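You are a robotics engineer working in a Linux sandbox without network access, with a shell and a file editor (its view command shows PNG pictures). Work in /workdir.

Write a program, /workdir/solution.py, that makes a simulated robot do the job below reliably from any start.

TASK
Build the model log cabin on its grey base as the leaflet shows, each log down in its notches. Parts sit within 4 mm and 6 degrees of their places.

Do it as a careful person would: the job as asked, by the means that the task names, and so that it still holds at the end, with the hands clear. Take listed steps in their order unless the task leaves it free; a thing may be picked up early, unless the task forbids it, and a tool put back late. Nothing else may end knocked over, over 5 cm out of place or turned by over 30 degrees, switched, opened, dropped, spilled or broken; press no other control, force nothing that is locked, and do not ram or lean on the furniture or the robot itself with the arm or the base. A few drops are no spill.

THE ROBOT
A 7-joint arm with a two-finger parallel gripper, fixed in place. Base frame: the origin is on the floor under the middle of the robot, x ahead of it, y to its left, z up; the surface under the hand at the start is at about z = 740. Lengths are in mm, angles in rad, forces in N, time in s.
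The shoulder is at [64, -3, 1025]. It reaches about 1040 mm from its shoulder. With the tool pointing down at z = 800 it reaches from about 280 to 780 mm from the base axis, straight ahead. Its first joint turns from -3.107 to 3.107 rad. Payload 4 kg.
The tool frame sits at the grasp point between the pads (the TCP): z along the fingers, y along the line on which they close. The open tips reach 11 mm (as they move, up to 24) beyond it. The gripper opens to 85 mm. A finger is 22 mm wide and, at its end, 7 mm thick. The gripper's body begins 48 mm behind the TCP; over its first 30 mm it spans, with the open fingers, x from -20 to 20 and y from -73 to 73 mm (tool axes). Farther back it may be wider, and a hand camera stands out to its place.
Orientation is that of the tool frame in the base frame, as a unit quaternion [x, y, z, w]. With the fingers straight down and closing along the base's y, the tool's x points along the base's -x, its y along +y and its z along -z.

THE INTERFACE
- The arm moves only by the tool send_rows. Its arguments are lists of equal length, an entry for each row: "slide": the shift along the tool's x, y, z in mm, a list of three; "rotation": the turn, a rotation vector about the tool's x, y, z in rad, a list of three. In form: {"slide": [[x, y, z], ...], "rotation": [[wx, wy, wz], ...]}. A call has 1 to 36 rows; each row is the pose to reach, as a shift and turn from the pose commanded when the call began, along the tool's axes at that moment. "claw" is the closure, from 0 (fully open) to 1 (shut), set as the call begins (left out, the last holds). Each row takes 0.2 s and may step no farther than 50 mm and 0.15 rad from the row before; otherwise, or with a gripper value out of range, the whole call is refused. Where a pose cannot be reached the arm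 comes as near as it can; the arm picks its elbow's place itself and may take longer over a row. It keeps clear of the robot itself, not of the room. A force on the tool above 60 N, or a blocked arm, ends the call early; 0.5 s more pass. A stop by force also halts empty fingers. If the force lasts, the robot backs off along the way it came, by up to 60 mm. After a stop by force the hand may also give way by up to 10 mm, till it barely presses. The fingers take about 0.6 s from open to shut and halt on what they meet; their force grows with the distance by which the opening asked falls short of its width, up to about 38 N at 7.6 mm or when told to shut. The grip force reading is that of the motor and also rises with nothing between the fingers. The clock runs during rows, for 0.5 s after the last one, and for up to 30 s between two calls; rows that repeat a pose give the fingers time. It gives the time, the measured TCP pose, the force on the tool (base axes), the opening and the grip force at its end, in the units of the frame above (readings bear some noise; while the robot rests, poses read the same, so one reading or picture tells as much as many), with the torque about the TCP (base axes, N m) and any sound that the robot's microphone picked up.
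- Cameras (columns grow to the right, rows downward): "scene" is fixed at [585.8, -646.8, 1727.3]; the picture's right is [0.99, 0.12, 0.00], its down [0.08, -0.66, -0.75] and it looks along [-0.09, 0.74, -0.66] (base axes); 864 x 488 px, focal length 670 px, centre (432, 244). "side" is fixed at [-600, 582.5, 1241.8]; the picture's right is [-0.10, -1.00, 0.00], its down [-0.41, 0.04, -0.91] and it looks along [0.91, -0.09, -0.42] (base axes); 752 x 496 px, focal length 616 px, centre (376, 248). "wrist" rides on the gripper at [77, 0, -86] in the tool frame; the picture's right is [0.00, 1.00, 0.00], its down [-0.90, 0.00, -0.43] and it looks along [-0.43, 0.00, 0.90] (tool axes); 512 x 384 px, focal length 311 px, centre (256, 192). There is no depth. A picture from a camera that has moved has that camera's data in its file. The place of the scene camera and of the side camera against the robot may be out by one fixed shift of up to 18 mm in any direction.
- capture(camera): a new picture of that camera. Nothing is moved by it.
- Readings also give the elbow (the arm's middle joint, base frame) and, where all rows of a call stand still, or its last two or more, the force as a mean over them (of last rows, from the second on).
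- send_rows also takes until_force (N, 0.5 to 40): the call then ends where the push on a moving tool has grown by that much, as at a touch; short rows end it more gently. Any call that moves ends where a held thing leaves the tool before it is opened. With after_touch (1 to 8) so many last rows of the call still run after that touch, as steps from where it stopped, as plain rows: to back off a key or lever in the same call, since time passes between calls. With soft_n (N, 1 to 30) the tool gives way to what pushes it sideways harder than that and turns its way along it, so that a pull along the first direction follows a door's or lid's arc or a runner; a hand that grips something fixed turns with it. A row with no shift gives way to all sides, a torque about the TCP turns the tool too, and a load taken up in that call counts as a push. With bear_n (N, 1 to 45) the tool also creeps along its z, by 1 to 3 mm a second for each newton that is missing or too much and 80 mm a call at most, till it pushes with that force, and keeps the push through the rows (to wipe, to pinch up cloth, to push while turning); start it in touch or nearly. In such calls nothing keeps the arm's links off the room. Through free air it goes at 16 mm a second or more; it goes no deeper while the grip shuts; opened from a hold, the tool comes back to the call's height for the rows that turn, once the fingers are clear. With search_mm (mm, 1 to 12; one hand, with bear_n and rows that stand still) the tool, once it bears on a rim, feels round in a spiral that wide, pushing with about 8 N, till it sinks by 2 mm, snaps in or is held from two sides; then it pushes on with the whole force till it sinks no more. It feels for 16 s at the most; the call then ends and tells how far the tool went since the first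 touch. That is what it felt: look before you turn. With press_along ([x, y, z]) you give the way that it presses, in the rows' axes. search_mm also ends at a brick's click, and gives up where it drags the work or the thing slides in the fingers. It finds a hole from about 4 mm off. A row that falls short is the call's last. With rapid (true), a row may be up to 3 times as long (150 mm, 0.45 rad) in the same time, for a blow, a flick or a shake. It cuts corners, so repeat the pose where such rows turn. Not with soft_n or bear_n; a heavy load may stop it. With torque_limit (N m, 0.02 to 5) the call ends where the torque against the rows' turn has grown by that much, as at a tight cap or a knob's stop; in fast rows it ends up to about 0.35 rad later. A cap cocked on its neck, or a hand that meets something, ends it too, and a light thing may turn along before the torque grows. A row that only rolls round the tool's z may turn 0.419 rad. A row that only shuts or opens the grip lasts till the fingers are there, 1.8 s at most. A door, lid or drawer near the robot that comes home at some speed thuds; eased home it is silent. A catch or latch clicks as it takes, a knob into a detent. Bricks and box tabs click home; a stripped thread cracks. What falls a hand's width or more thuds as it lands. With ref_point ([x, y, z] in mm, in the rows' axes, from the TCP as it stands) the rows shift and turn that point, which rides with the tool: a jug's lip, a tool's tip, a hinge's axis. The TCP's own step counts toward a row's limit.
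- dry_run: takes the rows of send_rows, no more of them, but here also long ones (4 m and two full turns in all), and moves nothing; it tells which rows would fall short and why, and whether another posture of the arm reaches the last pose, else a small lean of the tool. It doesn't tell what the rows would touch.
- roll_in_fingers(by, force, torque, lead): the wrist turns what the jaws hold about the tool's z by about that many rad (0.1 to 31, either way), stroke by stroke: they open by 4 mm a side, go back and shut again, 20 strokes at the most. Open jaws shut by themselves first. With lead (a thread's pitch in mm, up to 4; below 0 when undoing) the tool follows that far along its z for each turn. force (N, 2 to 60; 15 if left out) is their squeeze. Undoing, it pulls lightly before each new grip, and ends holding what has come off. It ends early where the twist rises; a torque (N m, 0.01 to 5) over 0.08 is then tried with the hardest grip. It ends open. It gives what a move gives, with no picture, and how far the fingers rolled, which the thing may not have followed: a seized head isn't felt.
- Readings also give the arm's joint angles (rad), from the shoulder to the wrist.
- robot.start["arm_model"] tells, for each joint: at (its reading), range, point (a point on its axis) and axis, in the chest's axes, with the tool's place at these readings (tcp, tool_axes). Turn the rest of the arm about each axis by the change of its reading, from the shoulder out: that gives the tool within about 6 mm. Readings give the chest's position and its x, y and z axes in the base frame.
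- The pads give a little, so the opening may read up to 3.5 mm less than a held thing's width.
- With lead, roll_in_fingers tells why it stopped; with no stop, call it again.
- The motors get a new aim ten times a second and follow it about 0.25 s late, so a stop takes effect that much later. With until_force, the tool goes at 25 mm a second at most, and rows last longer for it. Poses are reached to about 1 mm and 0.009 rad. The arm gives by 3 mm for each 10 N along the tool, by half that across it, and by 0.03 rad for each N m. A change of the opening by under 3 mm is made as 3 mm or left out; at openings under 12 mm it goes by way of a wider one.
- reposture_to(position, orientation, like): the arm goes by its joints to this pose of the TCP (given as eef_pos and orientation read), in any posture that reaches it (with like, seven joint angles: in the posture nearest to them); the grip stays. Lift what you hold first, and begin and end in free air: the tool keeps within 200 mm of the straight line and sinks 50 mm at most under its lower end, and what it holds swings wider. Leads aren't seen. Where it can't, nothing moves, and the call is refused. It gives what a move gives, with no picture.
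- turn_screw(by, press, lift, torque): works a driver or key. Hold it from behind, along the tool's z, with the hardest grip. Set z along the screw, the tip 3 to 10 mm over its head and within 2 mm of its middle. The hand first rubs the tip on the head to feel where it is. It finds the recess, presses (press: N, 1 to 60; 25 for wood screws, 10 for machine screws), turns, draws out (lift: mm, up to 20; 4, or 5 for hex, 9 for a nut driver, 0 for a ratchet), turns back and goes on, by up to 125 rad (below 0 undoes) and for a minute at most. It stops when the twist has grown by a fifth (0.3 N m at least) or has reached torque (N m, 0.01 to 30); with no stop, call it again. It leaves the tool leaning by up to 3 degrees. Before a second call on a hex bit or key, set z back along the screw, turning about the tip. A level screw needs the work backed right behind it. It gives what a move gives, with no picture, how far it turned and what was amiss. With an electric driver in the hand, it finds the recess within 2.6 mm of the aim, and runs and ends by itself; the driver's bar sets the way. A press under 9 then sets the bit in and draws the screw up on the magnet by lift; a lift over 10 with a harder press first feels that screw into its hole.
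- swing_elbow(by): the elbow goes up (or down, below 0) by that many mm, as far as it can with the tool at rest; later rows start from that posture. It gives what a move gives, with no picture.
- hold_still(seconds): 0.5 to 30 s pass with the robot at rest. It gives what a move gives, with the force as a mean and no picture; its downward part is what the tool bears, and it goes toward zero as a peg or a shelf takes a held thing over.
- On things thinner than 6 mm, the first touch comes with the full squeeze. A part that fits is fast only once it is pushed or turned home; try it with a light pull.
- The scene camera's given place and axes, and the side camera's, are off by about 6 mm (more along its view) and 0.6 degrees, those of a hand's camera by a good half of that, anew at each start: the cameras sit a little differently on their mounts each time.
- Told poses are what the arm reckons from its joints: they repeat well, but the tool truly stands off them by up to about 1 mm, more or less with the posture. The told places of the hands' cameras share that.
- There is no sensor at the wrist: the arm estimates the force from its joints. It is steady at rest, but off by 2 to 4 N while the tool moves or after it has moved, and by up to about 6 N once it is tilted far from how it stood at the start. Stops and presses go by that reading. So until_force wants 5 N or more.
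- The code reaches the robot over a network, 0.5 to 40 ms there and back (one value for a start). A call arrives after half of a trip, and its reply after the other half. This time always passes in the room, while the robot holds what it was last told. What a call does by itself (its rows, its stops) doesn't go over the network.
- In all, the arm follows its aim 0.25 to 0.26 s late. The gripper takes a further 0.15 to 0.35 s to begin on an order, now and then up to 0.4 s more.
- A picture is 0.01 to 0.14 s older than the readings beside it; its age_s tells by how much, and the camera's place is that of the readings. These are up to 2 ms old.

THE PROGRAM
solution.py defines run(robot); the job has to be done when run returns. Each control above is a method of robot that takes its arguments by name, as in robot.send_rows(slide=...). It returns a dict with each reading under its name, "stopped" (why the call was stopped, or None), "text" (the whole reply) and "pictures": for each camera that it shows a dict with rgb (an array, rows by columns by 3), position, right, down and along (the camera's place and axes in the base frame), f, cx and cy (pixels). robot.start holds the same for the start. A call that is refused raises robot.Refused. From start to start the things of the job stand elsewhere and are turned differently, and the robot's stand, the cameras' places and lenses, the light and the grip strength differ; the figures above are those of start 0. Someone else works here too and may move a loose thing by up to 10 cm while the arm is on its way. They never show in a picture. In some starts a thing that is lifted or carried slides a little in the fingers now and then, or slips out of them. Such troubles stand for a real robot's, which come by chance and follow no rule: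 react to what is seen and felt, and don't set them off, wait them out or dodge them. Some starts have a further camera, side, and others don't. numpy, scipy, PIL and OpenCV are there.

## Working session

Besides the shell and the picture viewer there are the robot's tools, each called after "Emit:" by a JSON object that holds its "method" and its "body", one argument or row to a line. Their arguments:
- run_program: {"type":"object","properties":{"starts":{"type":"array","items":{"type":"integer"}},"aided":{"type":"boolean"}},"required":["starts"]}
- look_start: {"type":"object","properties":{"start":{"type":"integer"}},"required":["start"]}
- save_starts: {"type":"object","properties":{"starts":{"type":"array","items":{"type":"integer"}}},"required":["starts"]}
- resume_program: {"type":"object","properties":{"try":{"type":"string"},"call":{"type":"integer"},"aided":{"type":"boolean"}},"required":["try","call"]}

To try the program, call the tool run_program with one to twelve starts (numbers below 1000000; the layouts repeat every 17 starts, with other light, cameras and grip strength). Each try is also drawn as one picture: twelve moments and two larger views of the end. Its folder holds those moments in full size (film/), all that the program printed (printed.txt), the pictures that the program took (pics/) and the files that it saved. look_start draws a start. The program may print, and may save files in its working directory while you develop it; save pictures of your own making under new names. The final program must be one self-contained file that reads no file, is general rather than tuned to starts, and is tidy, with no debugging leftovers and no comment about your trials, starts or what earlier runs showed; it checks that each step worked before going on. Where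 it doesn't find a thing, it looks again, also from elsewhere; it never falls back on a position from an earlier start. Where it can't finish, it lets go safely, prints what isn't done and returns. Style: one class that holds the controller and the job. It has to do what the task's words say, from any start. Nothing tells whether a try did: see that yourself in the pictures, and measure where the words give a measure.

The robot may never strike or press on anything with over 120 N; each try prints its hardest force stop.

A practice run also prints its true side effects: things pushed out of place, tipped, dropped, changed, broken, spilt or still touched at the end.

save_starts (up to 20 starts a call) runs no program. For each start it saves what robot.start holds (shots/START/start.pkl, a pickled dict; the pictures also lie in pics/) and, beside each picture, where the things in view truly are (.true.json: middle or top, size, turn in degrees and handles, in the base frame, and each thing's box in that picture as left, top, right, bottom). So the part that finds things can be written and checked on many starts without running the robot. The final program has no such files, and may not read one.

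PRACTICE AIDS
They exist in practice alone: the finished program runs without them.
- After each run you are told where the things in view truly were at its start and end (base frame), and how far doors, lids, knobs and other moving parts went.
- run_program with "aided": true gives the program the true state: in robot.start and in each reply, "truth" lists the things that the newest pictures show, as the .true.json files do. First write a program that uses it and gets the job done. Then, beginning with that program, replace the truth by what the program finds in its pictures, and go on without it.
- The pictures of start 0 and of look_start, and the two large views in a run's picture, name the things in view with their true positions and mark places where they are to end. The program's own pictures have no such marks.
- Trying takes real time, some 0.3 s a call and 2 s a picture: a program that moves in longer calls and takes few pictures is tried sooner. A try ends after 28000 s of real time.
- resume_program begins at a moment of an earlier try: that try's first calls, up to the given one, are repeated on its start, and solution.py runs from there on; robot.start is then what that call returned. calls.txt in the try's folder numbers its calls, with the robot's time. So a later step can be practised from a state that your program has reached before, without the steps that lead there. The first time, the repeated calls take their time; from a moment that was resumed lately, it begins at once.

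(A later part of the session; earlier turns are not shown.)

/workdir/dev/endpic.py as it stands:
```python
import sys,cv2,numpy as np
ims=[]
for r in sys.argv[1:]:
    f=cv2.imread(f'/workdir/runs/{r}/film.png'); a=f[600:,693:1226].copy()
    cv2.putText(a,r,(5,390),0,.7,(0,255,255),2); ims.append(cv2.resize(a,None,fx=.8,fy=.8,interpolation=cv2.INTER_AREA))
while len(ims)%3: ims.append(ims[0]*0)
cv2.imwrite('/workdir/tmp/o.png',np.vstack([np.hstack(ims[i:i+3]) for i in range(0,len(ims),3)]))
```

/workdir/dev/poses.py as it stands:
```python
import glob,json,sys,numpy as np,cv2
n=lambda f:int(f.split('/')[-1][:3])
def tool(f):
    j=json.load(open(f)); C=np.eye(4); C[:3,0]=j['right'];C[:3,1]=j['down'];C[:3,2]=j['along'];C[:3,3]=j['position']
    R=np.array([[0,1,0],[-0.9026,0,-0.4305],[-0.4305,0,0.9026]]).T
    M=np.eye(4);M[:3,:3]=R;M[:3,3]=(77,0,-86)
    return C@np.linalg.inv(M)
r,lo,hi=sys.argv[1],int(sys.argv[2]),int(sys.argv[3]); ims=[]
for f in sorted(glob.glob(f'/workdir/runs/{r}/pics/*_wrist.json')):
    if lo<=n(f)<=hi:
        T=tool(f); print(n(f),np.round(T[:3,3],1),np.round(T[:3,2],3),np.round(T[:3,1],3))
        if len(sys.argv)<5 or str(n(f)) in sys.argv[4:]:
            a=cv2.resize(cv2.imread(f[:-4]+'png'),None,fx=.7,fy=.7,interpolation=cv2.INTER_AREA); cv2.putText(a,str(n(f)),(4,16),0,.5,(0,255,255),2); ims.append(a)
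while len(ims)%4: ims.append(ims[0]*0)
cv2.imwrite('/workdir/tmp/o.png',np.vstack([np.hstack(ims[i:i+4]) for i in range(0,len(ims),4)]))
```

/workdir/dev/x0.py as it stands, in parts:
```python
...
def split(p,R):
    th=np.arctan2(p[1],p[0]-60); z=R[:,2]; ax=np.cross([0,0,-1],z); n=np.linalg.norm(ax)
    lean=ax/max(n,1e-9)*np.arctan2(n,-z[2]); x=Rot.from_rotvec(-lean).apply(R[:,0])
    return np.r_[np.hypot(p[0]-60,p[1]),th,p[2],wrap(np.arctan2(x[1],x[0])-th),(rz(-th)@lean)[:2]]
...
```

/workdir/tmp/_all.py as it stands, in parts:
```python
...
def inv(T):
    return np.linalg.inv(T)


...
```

View /workdir/tmp/o.png

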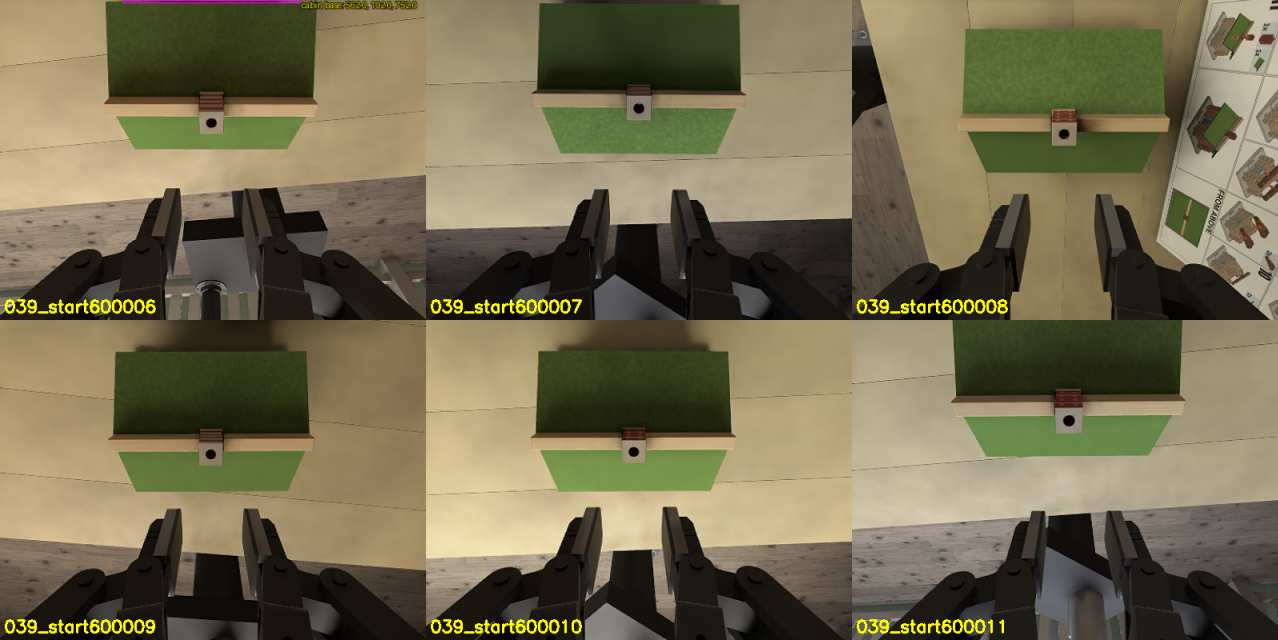

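View /workdir/tmp/e0.png

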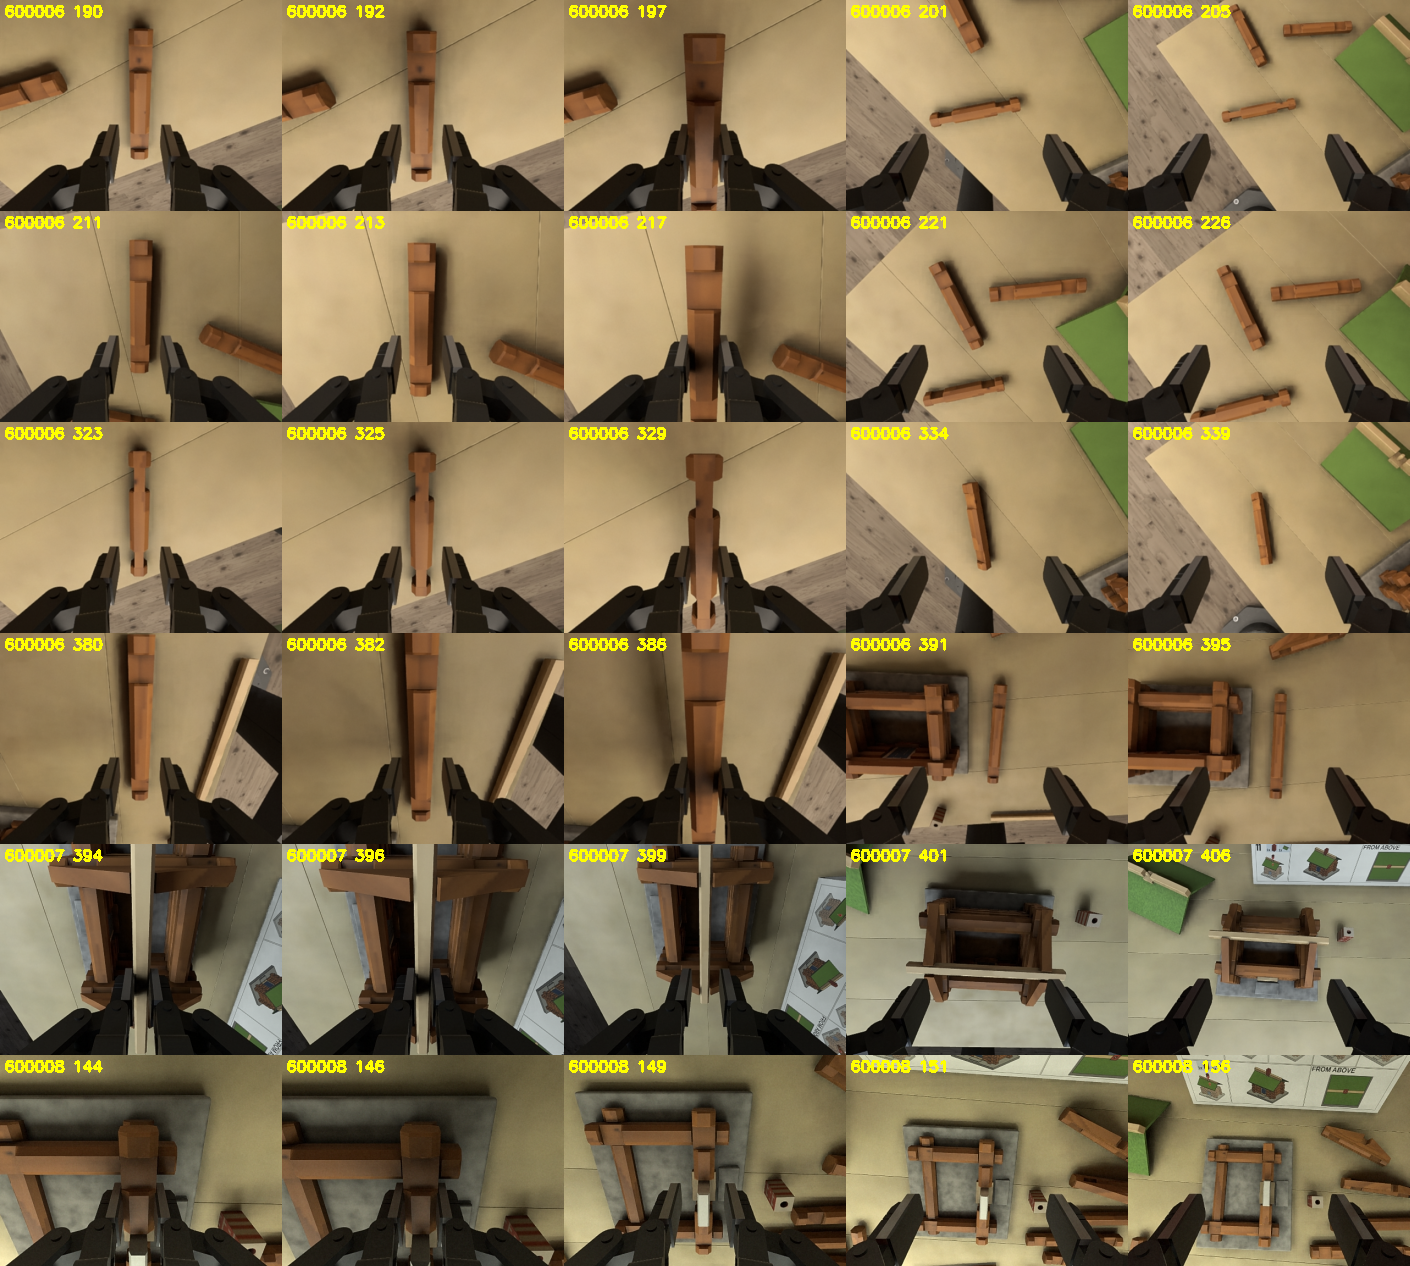

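View /workdir/tmp/e1.png

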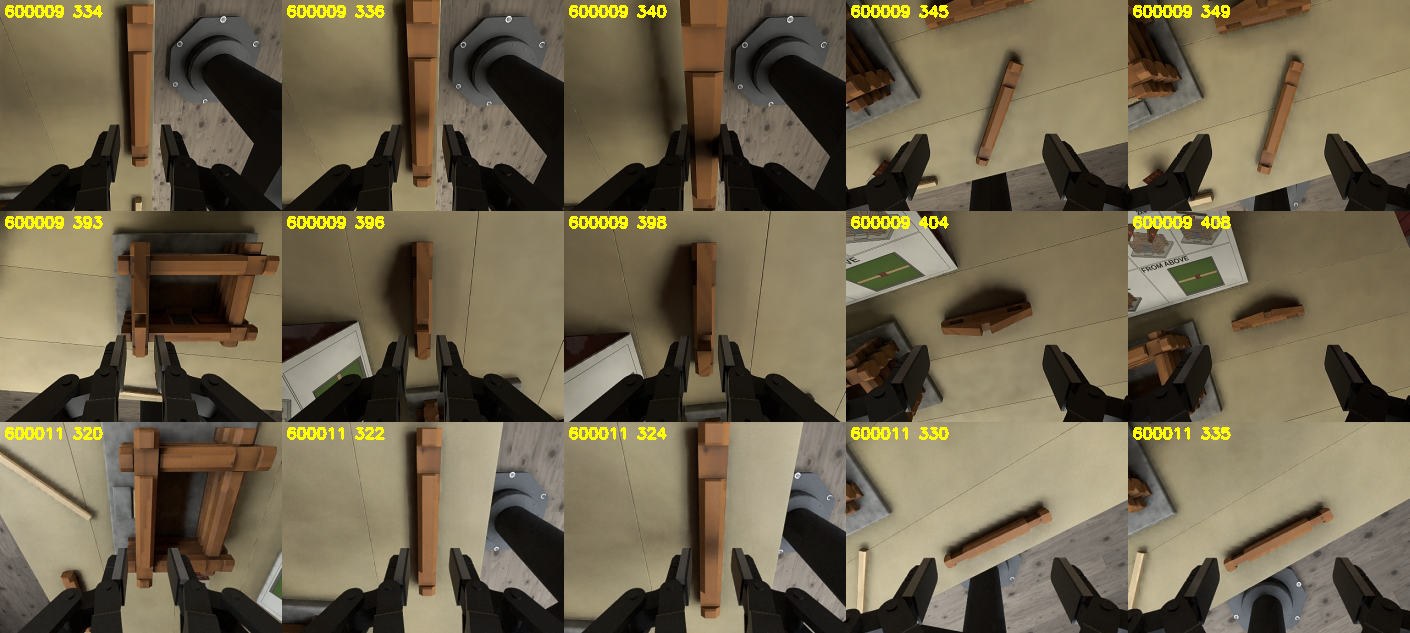

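Emit:
{"method": "run_program", "body": {
  "starts": [600012,600013,600014,600015,600016,600017],
  "aided": false
}}

```text
start 600012: the program ran to its end; ended at 620 s after 386 calls; force stops 0; side effects: none; picture: runs/040_start600012/film.png
truly, at the start (base frame, mm): cabin base middle [419.0, 448.0, 752.0], turned -134.0 degrees; cabin door middle [356.0, 223.0, 767.0], turned -59.0 degrees; cross log middle [186.0, 405.0, 751.0], turned 50.0 degrees; cross log middle [132.0, 447.0, 751.0], turned 55.0 degrees; long log middle [410.0, 94.0, 751.0], turned -36.0 degrees; short log middle [687.0, 153.0, 751.0], turned -139.0 degrees; short log middle [558.0, 323.0, 751.0], turned 119.0 degrees; cross log middle [95.0, 496.0, 751.0], turned 41.0 degrees; cross log middle [77.0, 559.0, 751.0], turned 45.0 degrees; long log middle [461.0, 133.0, 751.0], turned -51.0 degrees; short log middle [576.0, 47.0, 751.0], turned 40.0 degrees; short log middle [626.0, -92.0, 751.0], turned 56.0 degrees; cross log middle [48.0, 761.0, 751.0], turned 178.0 degrees; cross log middle [-82.0, 632.0, 751.0], turned -99.0 degrees; long log middle [526.0, 193.0, 751.0], turned -54.0 degrees; long log middle [759.0, 51.0, 751.0], turned -148.0 degrees
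truly, at the end (base frame, mm): cabin base middle [419.0, 448.0, 752.0], turned -134.0 degrees; cabin door middle [389.0, 478.0, 781.0], turned -134.0 degrees; cross log middle [472.0, 494.0, 765.0], turned 136.0 degrees; cross log middle [375.0, 393.0, 765.0], turned 136.0 degrees; long log middle [389.0, 477.0, 820.0], turned 46.0 degrees; short log middle [348.0, 435.0, 798.0], turned -133.0 degrees; short log middle [430.0, 520.0, 776.0], turned 46.0 degrees; cross log middle [472.0, 495.0, 787.0], turned 136.0 degrees; cross log middle [375.0, 394.0, 787.0], turned 136.0 degrees; long log middle [458.0, 412.0, 798.0], turned 46.0 degrees; short log middle [430.0, 521.0, 798.0], turned 46.0 degrees; short log middle [348.0, 435.0, 776.0], turned -134.0 degrees; cross log middle [375.0, 394.0, 809.0], turned 136.0 degrees; cross log middle [472.0, 495.0, 809.0], turned -44.0 degrees; long log middle [458.0, 411.0, 776.0], turned 46.0 degrees; long log middle [458.0, 411.0, 820.0], turned -134.0 degrees
The cabin is built.

start 600013: the program ran to its end; ended at 679 s after 411 calls; force stops 0; side effects: none; picture: runs/040_start600013/film.png
truly, at the start (base frame, mm): cabin base middle [601.0, 27.0, 752.0], turned 173.0 degrees; cabin door middle [407.0, -11.0, 767.0], turned -100.0 degrees; cross log middle [406.0, 206.0, 751.0], turned -10.0 degrees; cross log middle [476.0, 283.0, 751.0], turned -2.0 degrees; long log middle [378.0, -246.0, 751.0], turned -87.0 degrees; short log middle [383.0, -421.0, 751.0], turned 54.0 degrees; short log middle [569.0, -328.0, 751.0], turned 147.0 degrees; cross log middle [396.0, 348.0, 751.0], turned -7.0 degrees; cross log middle [618.0, 453.0, 751.0], turned 2.0 degrees; long log middle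 [435.0, -200.0, 751.0], turned -90.0 degrees; short log middle [323.0, -220.0, 751.0], turned -89.0 degrees; short log middle [559.0, -410.0, 751.0], turned 141.0 degrees; cross log middle [487.0, 563.0, 751.0], turned -169.0 degrees; cross log middle [429.0, 482.0, 751.0], turned 165.0 degrees; long log middle [483.0, -214.0, 751.0], turned -87.0 degrees; long log middle [753.0, -332.0, 751.0], turned -6.0 degrees
truly, at the end (base frame, mm): cabin base middle [601.0, 27.0, 752.0], turned 173.0 degrees; cabin door middle [607.0, 68.0, 781.0], turned 173.0 degrees; cross log middle [670.0, 12.0, 765.0], turned 83.0 degrees; cross log middle [531.0, 29.0, 765.0], turned 83.0 degrees; long log middle [606.0, 68.0, 820.0], turned -7.0 degrees; short log middle [666.0, 60.0, 798.0], turned -7.0 degrees; short log middle [548.0, 75.0, 776.0], turned 173.0 degrees; cross log middle [671.0, 12.0, 787.0], turned 83.0 degrees; cross log middle [532.0, 29.0, 787.0], turned 83.0 degrees; long log middle [595.0, -27.0, 776.0], turned -7.0 degrees; short log middle [666.0, 61.0, 776.0], turned -7.0 degrees; short log middle [548.0, 75.0, 798.0], turned 173.0 degrees; cross log middle [531.0, 29.0, 809.0], turned -97.0 degrees; cross log middle [670.0, 12.0, 809.0], turned -97.0 degrees; long log middle [595.0, -27.0, 798.0], turned -7.0 degrees; long log middle [595.0, -27.0, 820.0], turned -7.0 degrees
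The cabin is built.

start 600014: the program ran to its end; ended at 740 s after 445 calls; force stops 0; side effects: none; picture: runs/040_start600014/film.png
truly, at the start (base frame, mm): cabin base middle [763.0, 76.0, 752.0], turned -95.0 degrees; cabin door middle [618.0, 93.0, 767.0], turned -72.0 degrees; cross log middle [630.0, 272.0, 751.0], turned 3.0 degrees; cross log middle [600.0, 328.0, 751.0], turned 4.0 degrees; long log middle [548.0, -185.0, 751.0], turned -97.0 degrees; short log middle [536.0, -328.0, 751.0], turned -23.0 degrees; short log middle [670.0, -142.0, 751.0], turned -101.0 degrees; cross log middle [590.0, 392.0, 751.0], turned -2.0 degrees; cross log middle [604.0, 439.0, 751.0], turned -1.0 degrees; long log middle [845.0, -210.0, 751.0], turned -121.0 degrees; short log middle [624.0, -274.0, 751.0], turned -95.0 degrees; short log middle [673.0, -303.0, 751.0], turned -86.0 degrees; cross log middle [556.0, 480.0, 751.0], turned 1.0 degrees; cross log middle [697.0, 573.0, 751.0], turned 152.0 degrees; long log middle [613.0, -125.0, 751.0], turned -85.0 degrees; long log middle [737.0, -427.0, 751.0], turned -12.0 degrees
truly, at the end (base frame, mm): cabin base middle [763.0, 76.0, 752.0], turned -95.0 degrees; cabin door middle [721.0, 80.0, 781.0], turned 85.0 degrees; cross log middle [775.0, 145.0, 765.0], turned -5.0 degrees; cross log middle [763.0, 5.0, 765.0], turned -5.0 degrees; long log middle [818.0, 72.0, 798.0], turned -95.0 degrees; short log middle [718.0, 20.0, 798.0], turned -95.0 degrees; short log middle [727.0, 138.0, 776.0], turned 85.0 degrees; cross log middle [776.0, 145.0, 787.0], turned -5.0 degrees; cross log middle [764.0, 6.0, 787.0], turned -5.0 degrees; long log middle [817.0,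 72.0, 820.0], turned -95.0 degrees; short log middle [717.0, 20.0, 776.0], turned -95.0 degrees; short log middle [727.0, 139.0, 798.0], turned 85.0 degrees; cross log middle [776.0, 145.0, 809.0], turned -4.0 degrees; cross log middle [764.0, 6.0, 809.0], turned 175.0 degrees; long log middle [817.0, 71.0, 776.0], turned 85.0 degrees; long log middle [722.0, 79.0, 820.0], turned 85.0 degrees
The cabin is built.

start 600015: the program ran to its end; ended at 662 s after 400 calls; force stops 0; side effects: none; picture: runs/040_start600015/film.png
truly, at the start (base frame, mm): cabin base middle [448.0, 519.0, 752.0], turned -45.0 degrees; cabin door middle [336.0, 424.0, 767.0], turned -39.0 degrees; cross log middle [216.0, 511.0, 751.0], turned -135.0 degrees; cross log middle [206.0, 590.0, 751.0], turned 42.0 degrees; long log middle [454.0, 205.0, 751.0], turned 125.0 degrees; short log middle [781.0, 212.0, 751.0], turned -148.0 degrees; short log middle [566.0, 262.0, 751.0], turned -11.0 degrees; cross log middle [120.0, 590.0, 751.0], turned -140.0 degrees; cross log middle [83.0, 635.0, 751.0], turned 44.0 degrees; long log middle [494.0, 251.0, 751.0], turned -44.0 degrees; short log middle [548.0, 118.0, 751.0], turned -136.0 degrees; short log middle [698.0, 160.0, 751.0], turned -76.0 degrees; cross log middle [71.0, 701.0, 751.0], turned 49.0 degrees; cross log middle [32.0, 822.0, 751.0], turned -110.0 degrees; long log middle [624.0, 372.0, 751.0], turned 136.0 degrees; long log middle [725.0, 69.0, 751.0], turned -145.0 degrees
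truly, at the end (base frame, mm): cabin base middle [448.0, 519.0, 752.0], turned -45.0 degrees; cabin door middle [419.0, 489.0, 781.0], turned -45.0 degrees; cross log middle [403.0, 572.0, 765.0], turned -135.0 degrees; cross log middle [503.0, 474.0, 765.0], turned 45.0 degrees; long log middle [420.0, 489.0, 820.0], turned -45.0 degrees; short log middle [462.0, 448.0, 798.0], turned -45.0 degrees; short log middle [376.0, 531.0, 776.0], turned 135.0 degrees; cross log middle [404.0, 572.0, 787.0], turned -135.0 degrees; cross log middle [503.0, 474.0, 787.0], turned 45.0 degrees; long log middle [487.0, 558.0, 798.0], turned 135.0 degrees; short log middle [462.0, 448.0, 776.0], turned -45.0 degrees; short log middle [377.0, 531.0, 798.0], turned 135.0 degrees; cross log middle [404.0, 573.0, 809.0], turned 45.0 degrees; cross log middle [503.0, 475.0, 809.0], turned -135.0 degrees; long log middle [487.0, 557.0, 776.0], turned 136.0 degrees; long log middle [487.0, 557.0, 820.0], turned 135.0 degrees
The cabin is built.

start 600016: the program ran to its end; ended at 685 s after 412 calls; force stops 0; side effects: none; picture: runs/040_start600016/film.png
truly, at the start (base frame, mm): cabin base middle [492.0, 355.0, 752.0], turned -39.0 degrees; cabin door middle [368.0, 245.0, 767.0], turned -73.0 degrees; cross log middle [216.0, 674.0, 751.0], turned 146.0 degrees; cross log middle [230.0, 353.0, 751.0], turned 67.0 degrees; long log middle [544.0, -34.0, 751.0], turned -52.0 degrees; short log middle [811.0, -116.0, 751.0], turned -153.0 degrees; short log middle [660.0, -115.0, 751.0], turned -159.0 degrees; cross log middle [176.0, 417.0, 751.0], turned 51.0 degrees; cross log middle [31.0, 640.0, 751.0], turned 176.0 degrees; long log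 middle [546.0, 51.0, 751.0], turned -45.0 degrees; short log middle [767.0, -38.0, 751.0], turned 53.0 degrees; short log middle [881.0, 6.0, 751.0], turned -13.0 degrees; cross log middle [128.0, 534.0, 751.0], turned 49.0 degrees; cross log middle [62.0, 543.0, 751.0], turned 45.0 degrees; long log middle [595.0, 87.0, 751.0], turned -43.0 degrees; long log middle [611.0, 134.0, 751.0], turned -43.0 degrees
truly, at the end (base frame, mm): cabin base middle [492.0, 355.0, 752.0], turned -39.0 degrees; cabin door middle [465.0, 322.0, 781.0], turned 141.0 degrees; cross log middle [550.0, 316.0, 787.0], turned 51.0 degrees; cross log middle [442.0, 403.0, 765.0], turned 51.0 degrees; long log middle [525.0, 397.0, 820.0], turned -39.0 degrees; short log middle [511.0, 285.0, 798.0], turned -39.0 degrees; short log middle [511.0, 285.0, 776.0], turned -39.0 degrees; cross log middle [550.0, 315.0, 765.0], turned 51.0 degrees; cross log middle [549.0, 315.0, 809.0], turned 51.0 degrees; long log middle [464.0, 322.0, 820.0], turned -39.0 degrees; short log middle [419.0, 359.0, 776.0], turned 141.0 degrees; short log middle [419.0, 360.0, 798.0], turned 141.0 degrees; cross log middle [441.0, 403.0, 787.0], turned 51.0 degrees; cross log middle [440.0, 404.0, 809.0], turned 51.0 degrees; long log middle [525.0, 397.0, 798.0], turned -39.0 degrees; long log middle [526.0, 397.0, 776.0], turned -39.0 degrees
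The cabin is built.

start 600017: the program ran to its end; ended at 639 s after 396 calls; force stops 0; side effects: none; picture: runs/040_start600017/film.png
truly, at the start (base frame, mm): cabin base middle [476.0, 360.0, 752.0], turned -36.0 degrees; cabin door middle [440.0, 175.0, 767.0], turned -72.0 degrees; cross log middle [216.0, 394.0, 751.0], turned -49.0 degrees; cross log middle [83.0, 380.0, 751.0], turned -47.0 degrees; long log middle [509.0, 5.0, 751.0], turned -57.0 degrees; short log middle [696.0, -146.0, 751.0], turned -140.0 degrees; short log middle [750.0, -31.0, 751.0], turned -159.0 degrees; cross log middle [358.0, 269.0, 751.0], turned 141.0 degrees; cross log middle [139.0, 488.0, 751.0], turned 39.0 degrees; long log middle [549.0, 58.0, 751.0], turned -39.0 degrees; short log middle [795.0, 119.0, 751.0], turned -164.0 degrees; short log middle [744.0, 258.0, 751.0], turned -40.0 degrees; cross log middle [80.0, 633.0, 751.0], turned 45.0 degrees; cross log middle [108.0, 560.0, 751.0], turned 38.0 degrees; long log middle [584.0, 89.0, 751.0], turned -45.0 degrees; long log middle [615.0, 140.0, 751.0], turned -34.0 degrees
truly, at the end (base frame, mm): cabin base middle [476.0, 360.0, 752.0], turned -36.0 degrees; cabin door middle [452.0, 326.0, 781.0], turned 144.0 degrees; cross log middle [537.0, 324.0, 765.0], turned -126.0 degrees; cross log middle [536.0, 325.0, 787.0], turned -126.0 degrees; long log middle [507.0, 405.0, 820.0], turned -36.0 degrees; short log middle [404.0, 361.0, 798.0], turned 144.0 degrees; short log middle [499.0, 292.0, 776.0], turned -36.0 degrees; cross log middle [424.0, 407.0, 765.0], turned -126.0 degrees; cross log middle [423.0, 407.0, 787.0], turned 55.0 degrees; long log middle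 [451.0, 327.0, 820.0], turned -36.0 degrees; short log middle [404.0, 361.0, 776.0], turned 144.0 degrees; short log middle [500.0, 292.0, 798.0], turned -36.0 degrees; cross log middle [536.0, 324.0, 809.0], turned 55.0 degrees; cross log middle [423.0, 407.0, 809.0], turned 55.0 degrees; long log middle [508.0, 405.0, 798.0], turned -36.0 degrees; long log middle [508.0, 404.0, 776.0], turned -36.0 degrees
The cabin is built.
```

```bash
cd /workdir; sed -n '396,405p' runs/039_start600009/calls.txt; echo; sed -n '322,331p' runs/039_start600011/calls.txt; echo; sed -n '332,346p' runs/039_start600009/calls.txt
```

```text
396 671.3 s capture
397 675.7 s send_rows
398 675.7 s capture
399 677.9 s send_rows
400 678.0 s capture
401 680.4 s send_rows
402 680.4 s capture
403 681.7 s send_rows
404 683.6 s send_rows
405 683.6 s capture

322 581.7 s send_rows
323 582.8 s send_rows
324 582.9 s capture
325 589.7 s send_rows
326 589.7 s capture
327 591.8 s send_rows
328 591.9 s capture
329 593.8 s send_rows
330 593.8 s capture
331 595.2 s send_rows

332 561.0 s capture
333 569.8 s send_rows
334 569.8 s capture
335 571.9 s send_rows
336 571.9 s capture
337 574.3 s send_rows
338 575.9 s send_rows
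339 577.0 s send_rows
340 577.0 s capture
341 585.4 s send_rows
342 586.5 s send_rows
343 586.5 s capture
344 588.4 s send_rows
345 588.4 s capture
346 590.4 s send_rows
```

```bash
cd /workdir/dev; R=$(cd ../runs; ls -d 040_*); python endpic.py $R; python events.py $R; cd ..; python - <<'E'
import glob
for r,lo,hi in (('039_start600009',393,404),('039_start600011',320,330)):
    P=sorted(int(f.split('/')[-1][:3]) for f in glob.glob(f'runs/{r}/pics/*.png') if int(f.split('/')[-1][:3])>0)
    L=[l.split() for l in open(f'runs/{r}/calls.txt')]
    C=[i for i,l in enumerate(L) if l[3]=='capture']
    print(r,len(P),len(C))
    m=dict(zip(P,C)); a,b=m[lo],m[hi]; inv={v:k for k,v in m.items()}
    for i in range(a,b+1): print('  ',*L[i],inv.get(i,''),round(float(L[i][1])-float(L[i-1][1]),1))
E
```

```text
040_start600012 []
040_start600013 [('158', 4), ('205', 4)]
040_start600014 [('343', 4), ('380', 8)]
040_start600015 [('397', 4)]
040_start600016 [('401', 8)]
040_start600017 [('301', 4)]
7
039_start600009 181 181
   355 598.0 s capture 393 0.0
   356 603.4 s send_rows  5.4
   357 603.4 s capture 396 0.0
   358 605.5 s send_rows  2.1
   359 605.5 s capture 398 0.0
   360 607.9 s send_rows  2.4
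   361 609.2 s send_rows  1.3
   362 610.3 s send_rows  1.1
   363 611.8 s send_rows  1.5
   364 616.6 s send_rows  4.8
   365 616.6 s capture 404 0.0
039_start600011 173 173
   286 490.9 s capture 320 0.0
   287 498.8 s send_rows  7.9
   288 498.8 s capture 322 0.0
   289 500.9 s send_rows  2.1
   290 500.9 s capture 324 0.0
   291 503.2 s send_rows  2.3
   292 504.6 s send_rows  1.4
   293 505.7 s send_rows  1.1
   294 507.2 s send_rows  1.5
   295 511.5 s send_rows  4.3
   296 511.5 s capture 330 0.0
```

View /workdir/tmp/o.png

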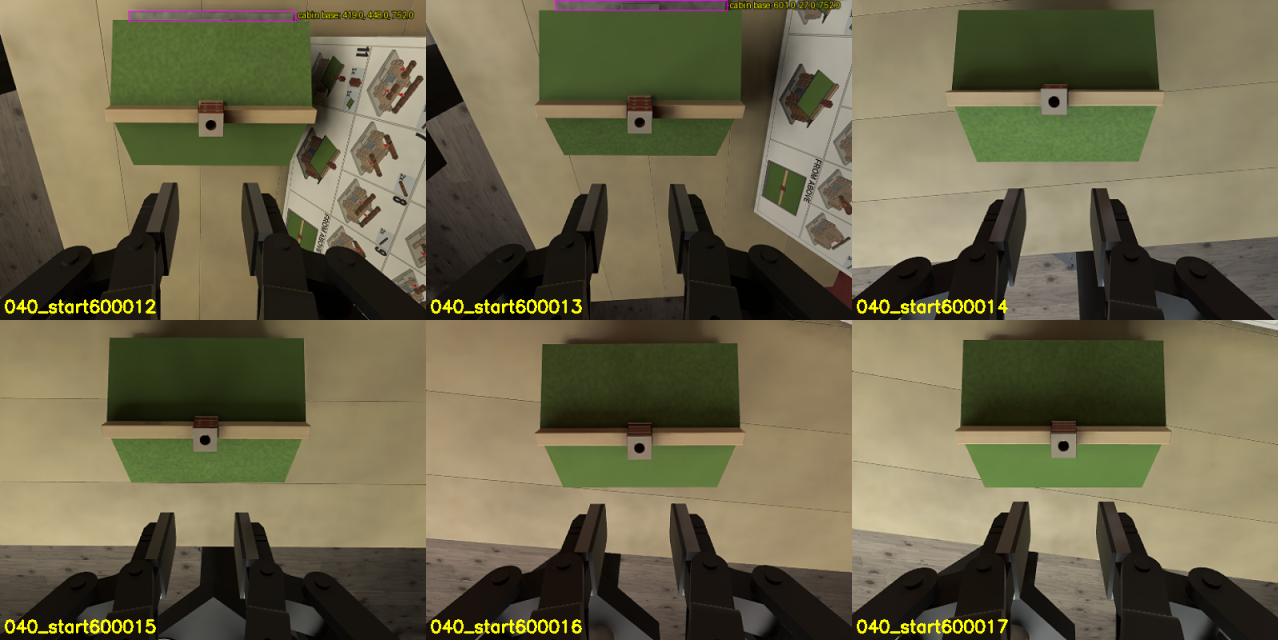

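View /workdir/tmp/e0.png

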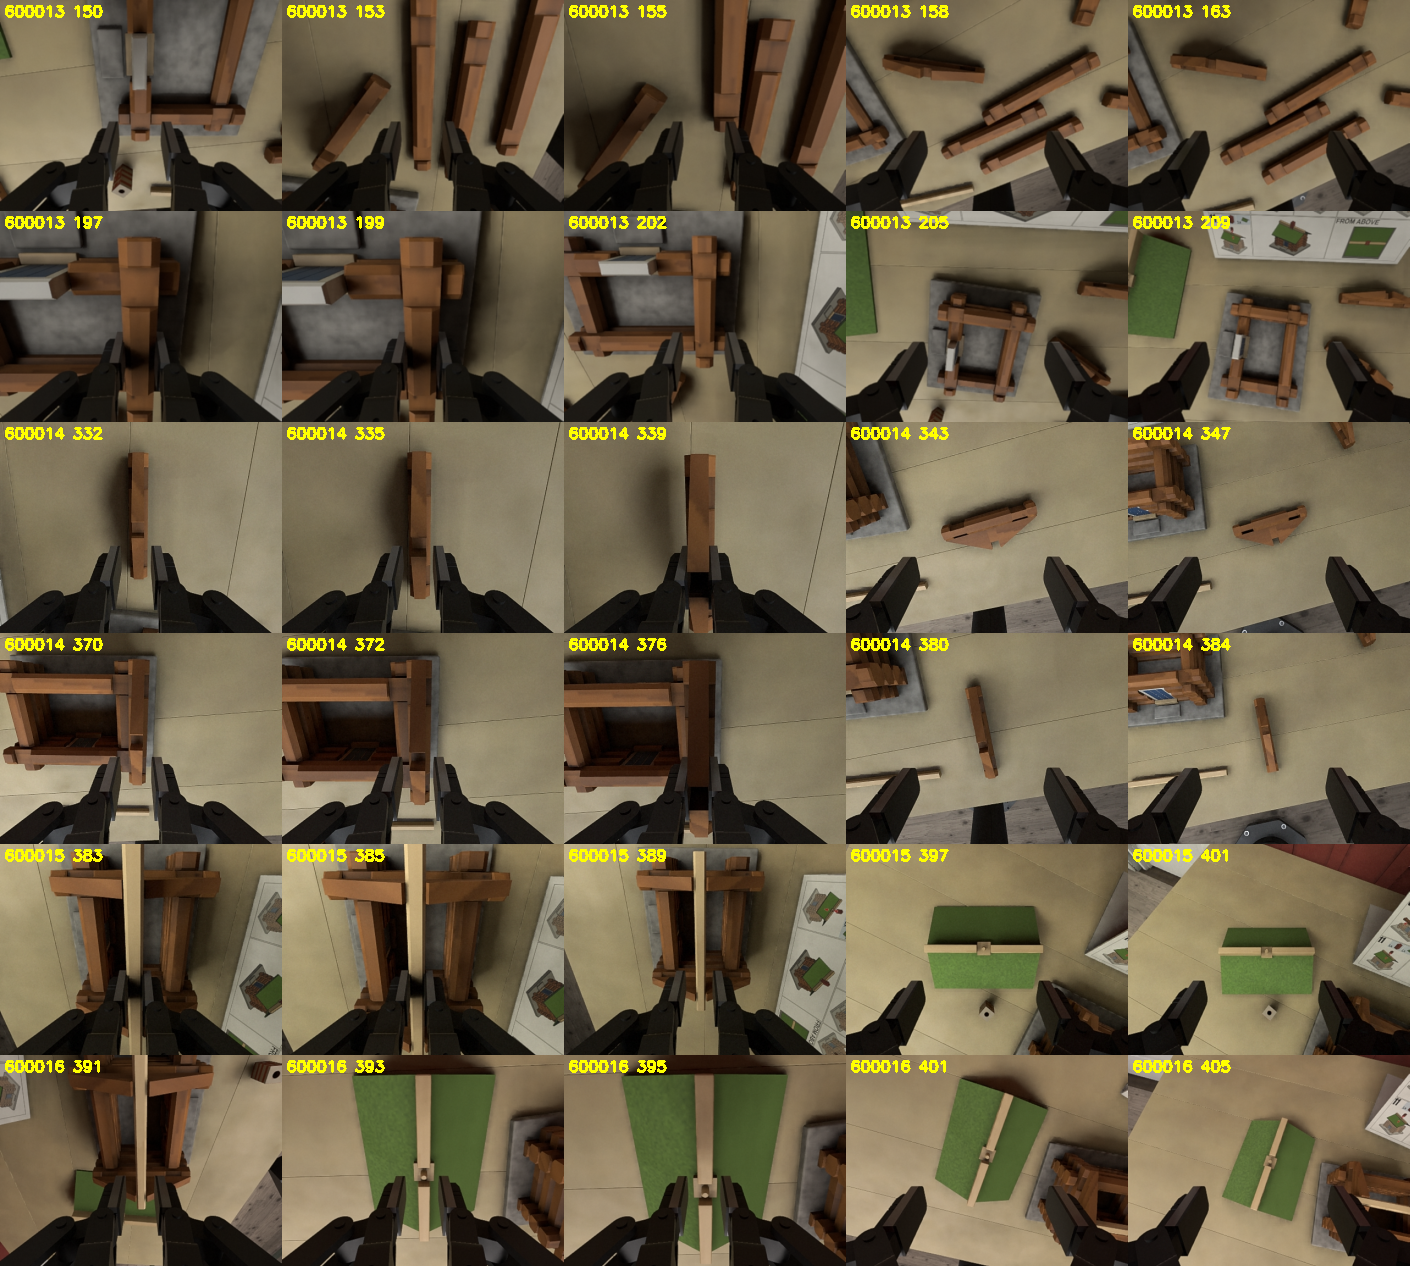

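View /workdir/tmp/e1.png

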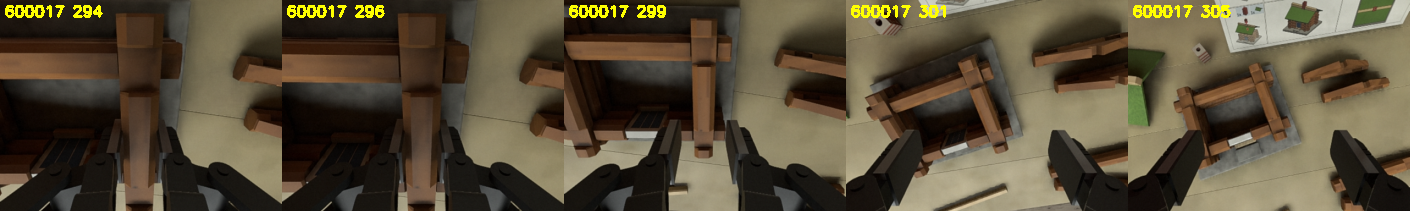

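```bash
cd /workdir/dev; python poses.py 040_start600014 339 470 339 343 352 354 358 360 362 364 367 370 376 380 389 391 393 395 397 404 406 408 410 412 415 ; cp ../tmp/o.png ../tmp/o2.png; cd ..; python - <<'E'
import glob
for r,lo,hi in (('040_start600014',376,380),('040_start600015',389,397),('040_start600016',395,401)):
    P=sorted(int(f.split('/')[-1][:3]) for f in glob.glob(f'runs/{r}/pics/*.png') if int(f.split('/')[-1][:3])>0)
    L=[l.split() for l in open(f'runs/{r}/calls.txt')]
    C=[i for i,l in enumerate(L) if l[3]=='capture']
    print(r,len(P),len(C))
    m=dict(zip(P,C)); a,b=m[lo],m[hi]; inv={v:k for k,v in m.items()}
    for i in range(a,b+1): print('  ',*L[i],inv.get(i,''),round(float(L[i][1])-float(L[i-1][1]),1))
E
```

```text
339 [ 734.4 -170.5  826.5] [ 0.004 -0.194 -0.981] [-0.999 -0.036  0.003]
343 [ 659.1 -154.   919. ] [ 0.098 -0.026 -0.995] [-0.248 -0.969  0.001]
345 [ 585.2 -200.   905.5] [ 0.5    0.218 -0.838] [-0.227 -0.901 -0.37 ]
347 [ 566.1 -130.2  980.1] [ 0.545 -0.141 -0.827] [-0.248 -0.969  0.002]
349 [616.6 -77.7 906.7] [ 0.334 -0.432 -0.838] [-0.236 -0.899  0.37 ]
352 [ 615.7 -174.7  831.6] [ 0.094  0.208 -0.974] [0.993 0.044 0.105]
354 [ 618.4 -168.1  800.3] [ 0.094  0.208 -0.974] [0.994 0.044 0.105]
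358 [ 622.1 -160.5  797.8] [ 0.093  0.207 -0.974] [0.994 0.044 0.104]
360 [755.2 -27.8 884.7] [0.296 0.955 0.004] [-0.     0.004 -1.   ]
362 [757.9 -26.  862.8] [0.296 0.955 0.004] [-0.     0.004 -1.   ]
364 [758.5 -25.9 855.6] [ 0.295  0.956 -0.   ] [ 0.001 -0.001 -1.   ]
367 [737.5 -92.6 855. ] [ 0.295  0.956 -0.001] [ 0.001 -0.001 -1.   ]
370 [753.3 -13.7 946.9] [ 0.102  0.014 -0.995] [-0.077 -0.997 -0.022]
372 [756.4 -13.1 914.5] [ 0.103  0.012 -0.995] [-0.095 -0.995 -0.022]
376 [760.7 -12.7 911.6] [ 0.104  0.011 -0.995] [-0.104 -0.994 -0.022]
380 [ 626.6 -110.3  919.3] [ 0.093 -0.017 -0.995] [-0.194 -0.981 -0.001]
382 [ 555.3 -160.9  905.8] [ 0.491  0.243 -0.836] [-0.18  -0.911 -0.371]
384 [533.1 -92.4 980.5] [ 0.549 -0.105 -0.829] [-0.191 -0.982 -0.002]
386 [579.5 -37.8 906.2] [ 0.359 -0.416 -0.835] [-0.179 -0.909  0.376]
389 [771.4  75.3 962.3] [ 0.194  0.022 -0.981] [ 0.103 -0.995 -0.002]
391 [741.8  20.3 949.3] [ 0.393  0.378 -0.838] [ 0.095 -0.923 -0.372]
393 [ 685.7   66.3 1014.1] [ 0.64   0.066 -0.766] [ 0.104 -0.995  0.001]
395 [730.3 123.3 948.8] [ 0.466 -0.292 -0.835] [ 0.094 -0.922  0.374]
397 [ 589.4 -104.   860.4] [ 0.198  0.003 -0.98 ] [-0.    -1.    -0.004]
399 [ 596.  -103.5  829.4] [ 0.198  0.003 -0.98 ] [ 0.    -1.    -0.003]
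403 [ 603.1 -103.7  826.8] [ 0.202 -0.004 -0.979] [ 0.    -1.     0.004]
405 [772.7 145.2 901.3] [ 0.201 -0.017 -0.979] [-0.077 -0.997  0.001]
407 [771.7 144.4 879.6] [ 0.201 -0.017 -0.98 ] [-0.077 -0.997  0.001]
410 [772.  144.4 871.5] [ 0.202 -0.016 -0.979] [-0.077 -0.997  0.001]
413 [758.2 145.  939.4] [ 0.202 -0.016 -0.979] [-0.077 -0.997  0.   ]
415 [ 792.5 -358.5  852.2] [ 0.472  0.081 -0.878] [ 0.166 -0.986 -0.002]
417 [ 807.8 -355.2  824.8] [ 0.472  0.081 -0.878] [ 0.166 -0.986 -0.002]
421 [ 825.8 -351.7  825.6] [ 0.471  0.082 -0.878] [ 0.166 -0.986 -0.002]
423 [755.8   4.4 901.5] [ 0.474 -0.035 -0.88 ] [-0.074 -0.997  0.   ]
425 [755.9   4.8 879.2] [ 0.479 -0.032 -0.877] [-0.074 -0.997 -0.005]
427 [755.6   5.7 871.9] [ 0.486 -0.034 -0.873] [-0.075 -0.997 -0.003]
430 [720.8   7.5 930.7] [ 0.492 -0.035 -0.87 ] [-0.075 -0.997 -0.002]
433 [555.4 107.9 833.1] [-0.019 -0.295 -0.955] [ 0.998 -0.066  0.   ]
435 [555.1  98.1 802.5] [-0.019 -0.295 -0.955] [ 0.998 -0.066  0.   ]
439 [554.3  87.6 801.8] [-0.019 -0.295 -0.955] [ 0.998 -0.066  0.   ]
442 [768.   68.5 931.9] [ 0.023  0.293 -0.956] [-0.996  0.084  0.002]
444 [768.4  68.3 909.9] [ 0.023  0.293 -0.956] [-0.996  0.084  0.002]
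446 [767.8  68.4 894.5] [ 0.023  0.293 -0.956] [-0.996  0.084  0.002]
449 [758.9  48.  961.9] [ 0.027  0.292 -0.956] [-0.996  0.093  0.001]
453 [806.7 276.  871.6] [ 0.165  0.629 -0.759] [ 0.986 -0.113  0.121]
455 [811.8 296.5 847.9] [ 0.165  0.629 -0.759] [ 0.986 -0.113  0.121]
459 [817.9 320.  854.6] [ 0.165  0.628 -0.76 ] [ 0.986 -0.113  0.121]
461 [764.4  35.4 946.8] [ 0.077  0.644 -0.761] [ 0.995 -0.096  0.02 ]
463 [764.2  35.3 925.3] [ 0.078  0.644 -0.761] [ 0.995 -0.097  0.019]
465 [765.   35.8 915.8] [ 0.075  0.642 -0.764] [ 0.995 -0.095  0.018]
468 [759.   -8.7 967.1] [ 0.075  0.641 -0.764] [ 0.995 -0.096  0.018]
470 [511.  225.8 853.3] [ 0.082  0.057 -0.995] [ 0.563 -0.826 -0.001]
040_start600014 185 185
   339 559.2 s capture 376 0.0
   340 564.4 s send_rows  5.2
   341 565.9 s send_rows  1.5
   342 567.9 s send_rows  2.0
   343 567.9 s capture 380 0.0
040_start600015 164 164
   351 553.9 s capture 389 0.0
   352 557.3 s swing_elbow  3.4
   353 562.7 s send_rows  5.4
   354 564.2 s send_rows  1.5
   355 568.3 s send_rows  4.1
   356 569.2 s send_rows  0.9
   357 570.5 s send_rows  1.3
   358 573.7 s send_rows  3.2
   359 573.7 s capture 397 0.0
040_start600016 172 172
   357 574.8 s capture 395 0.0
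   358 577.1 s send_rows  2.3
   359 578.6 s send_rows  1.5
   360 579.8 s send_rows  1.2
   361 581.3 s send_rows  1.5
   362 583.9 s send_rows  2.6
   363 583.9 s capture 401 0.0
```

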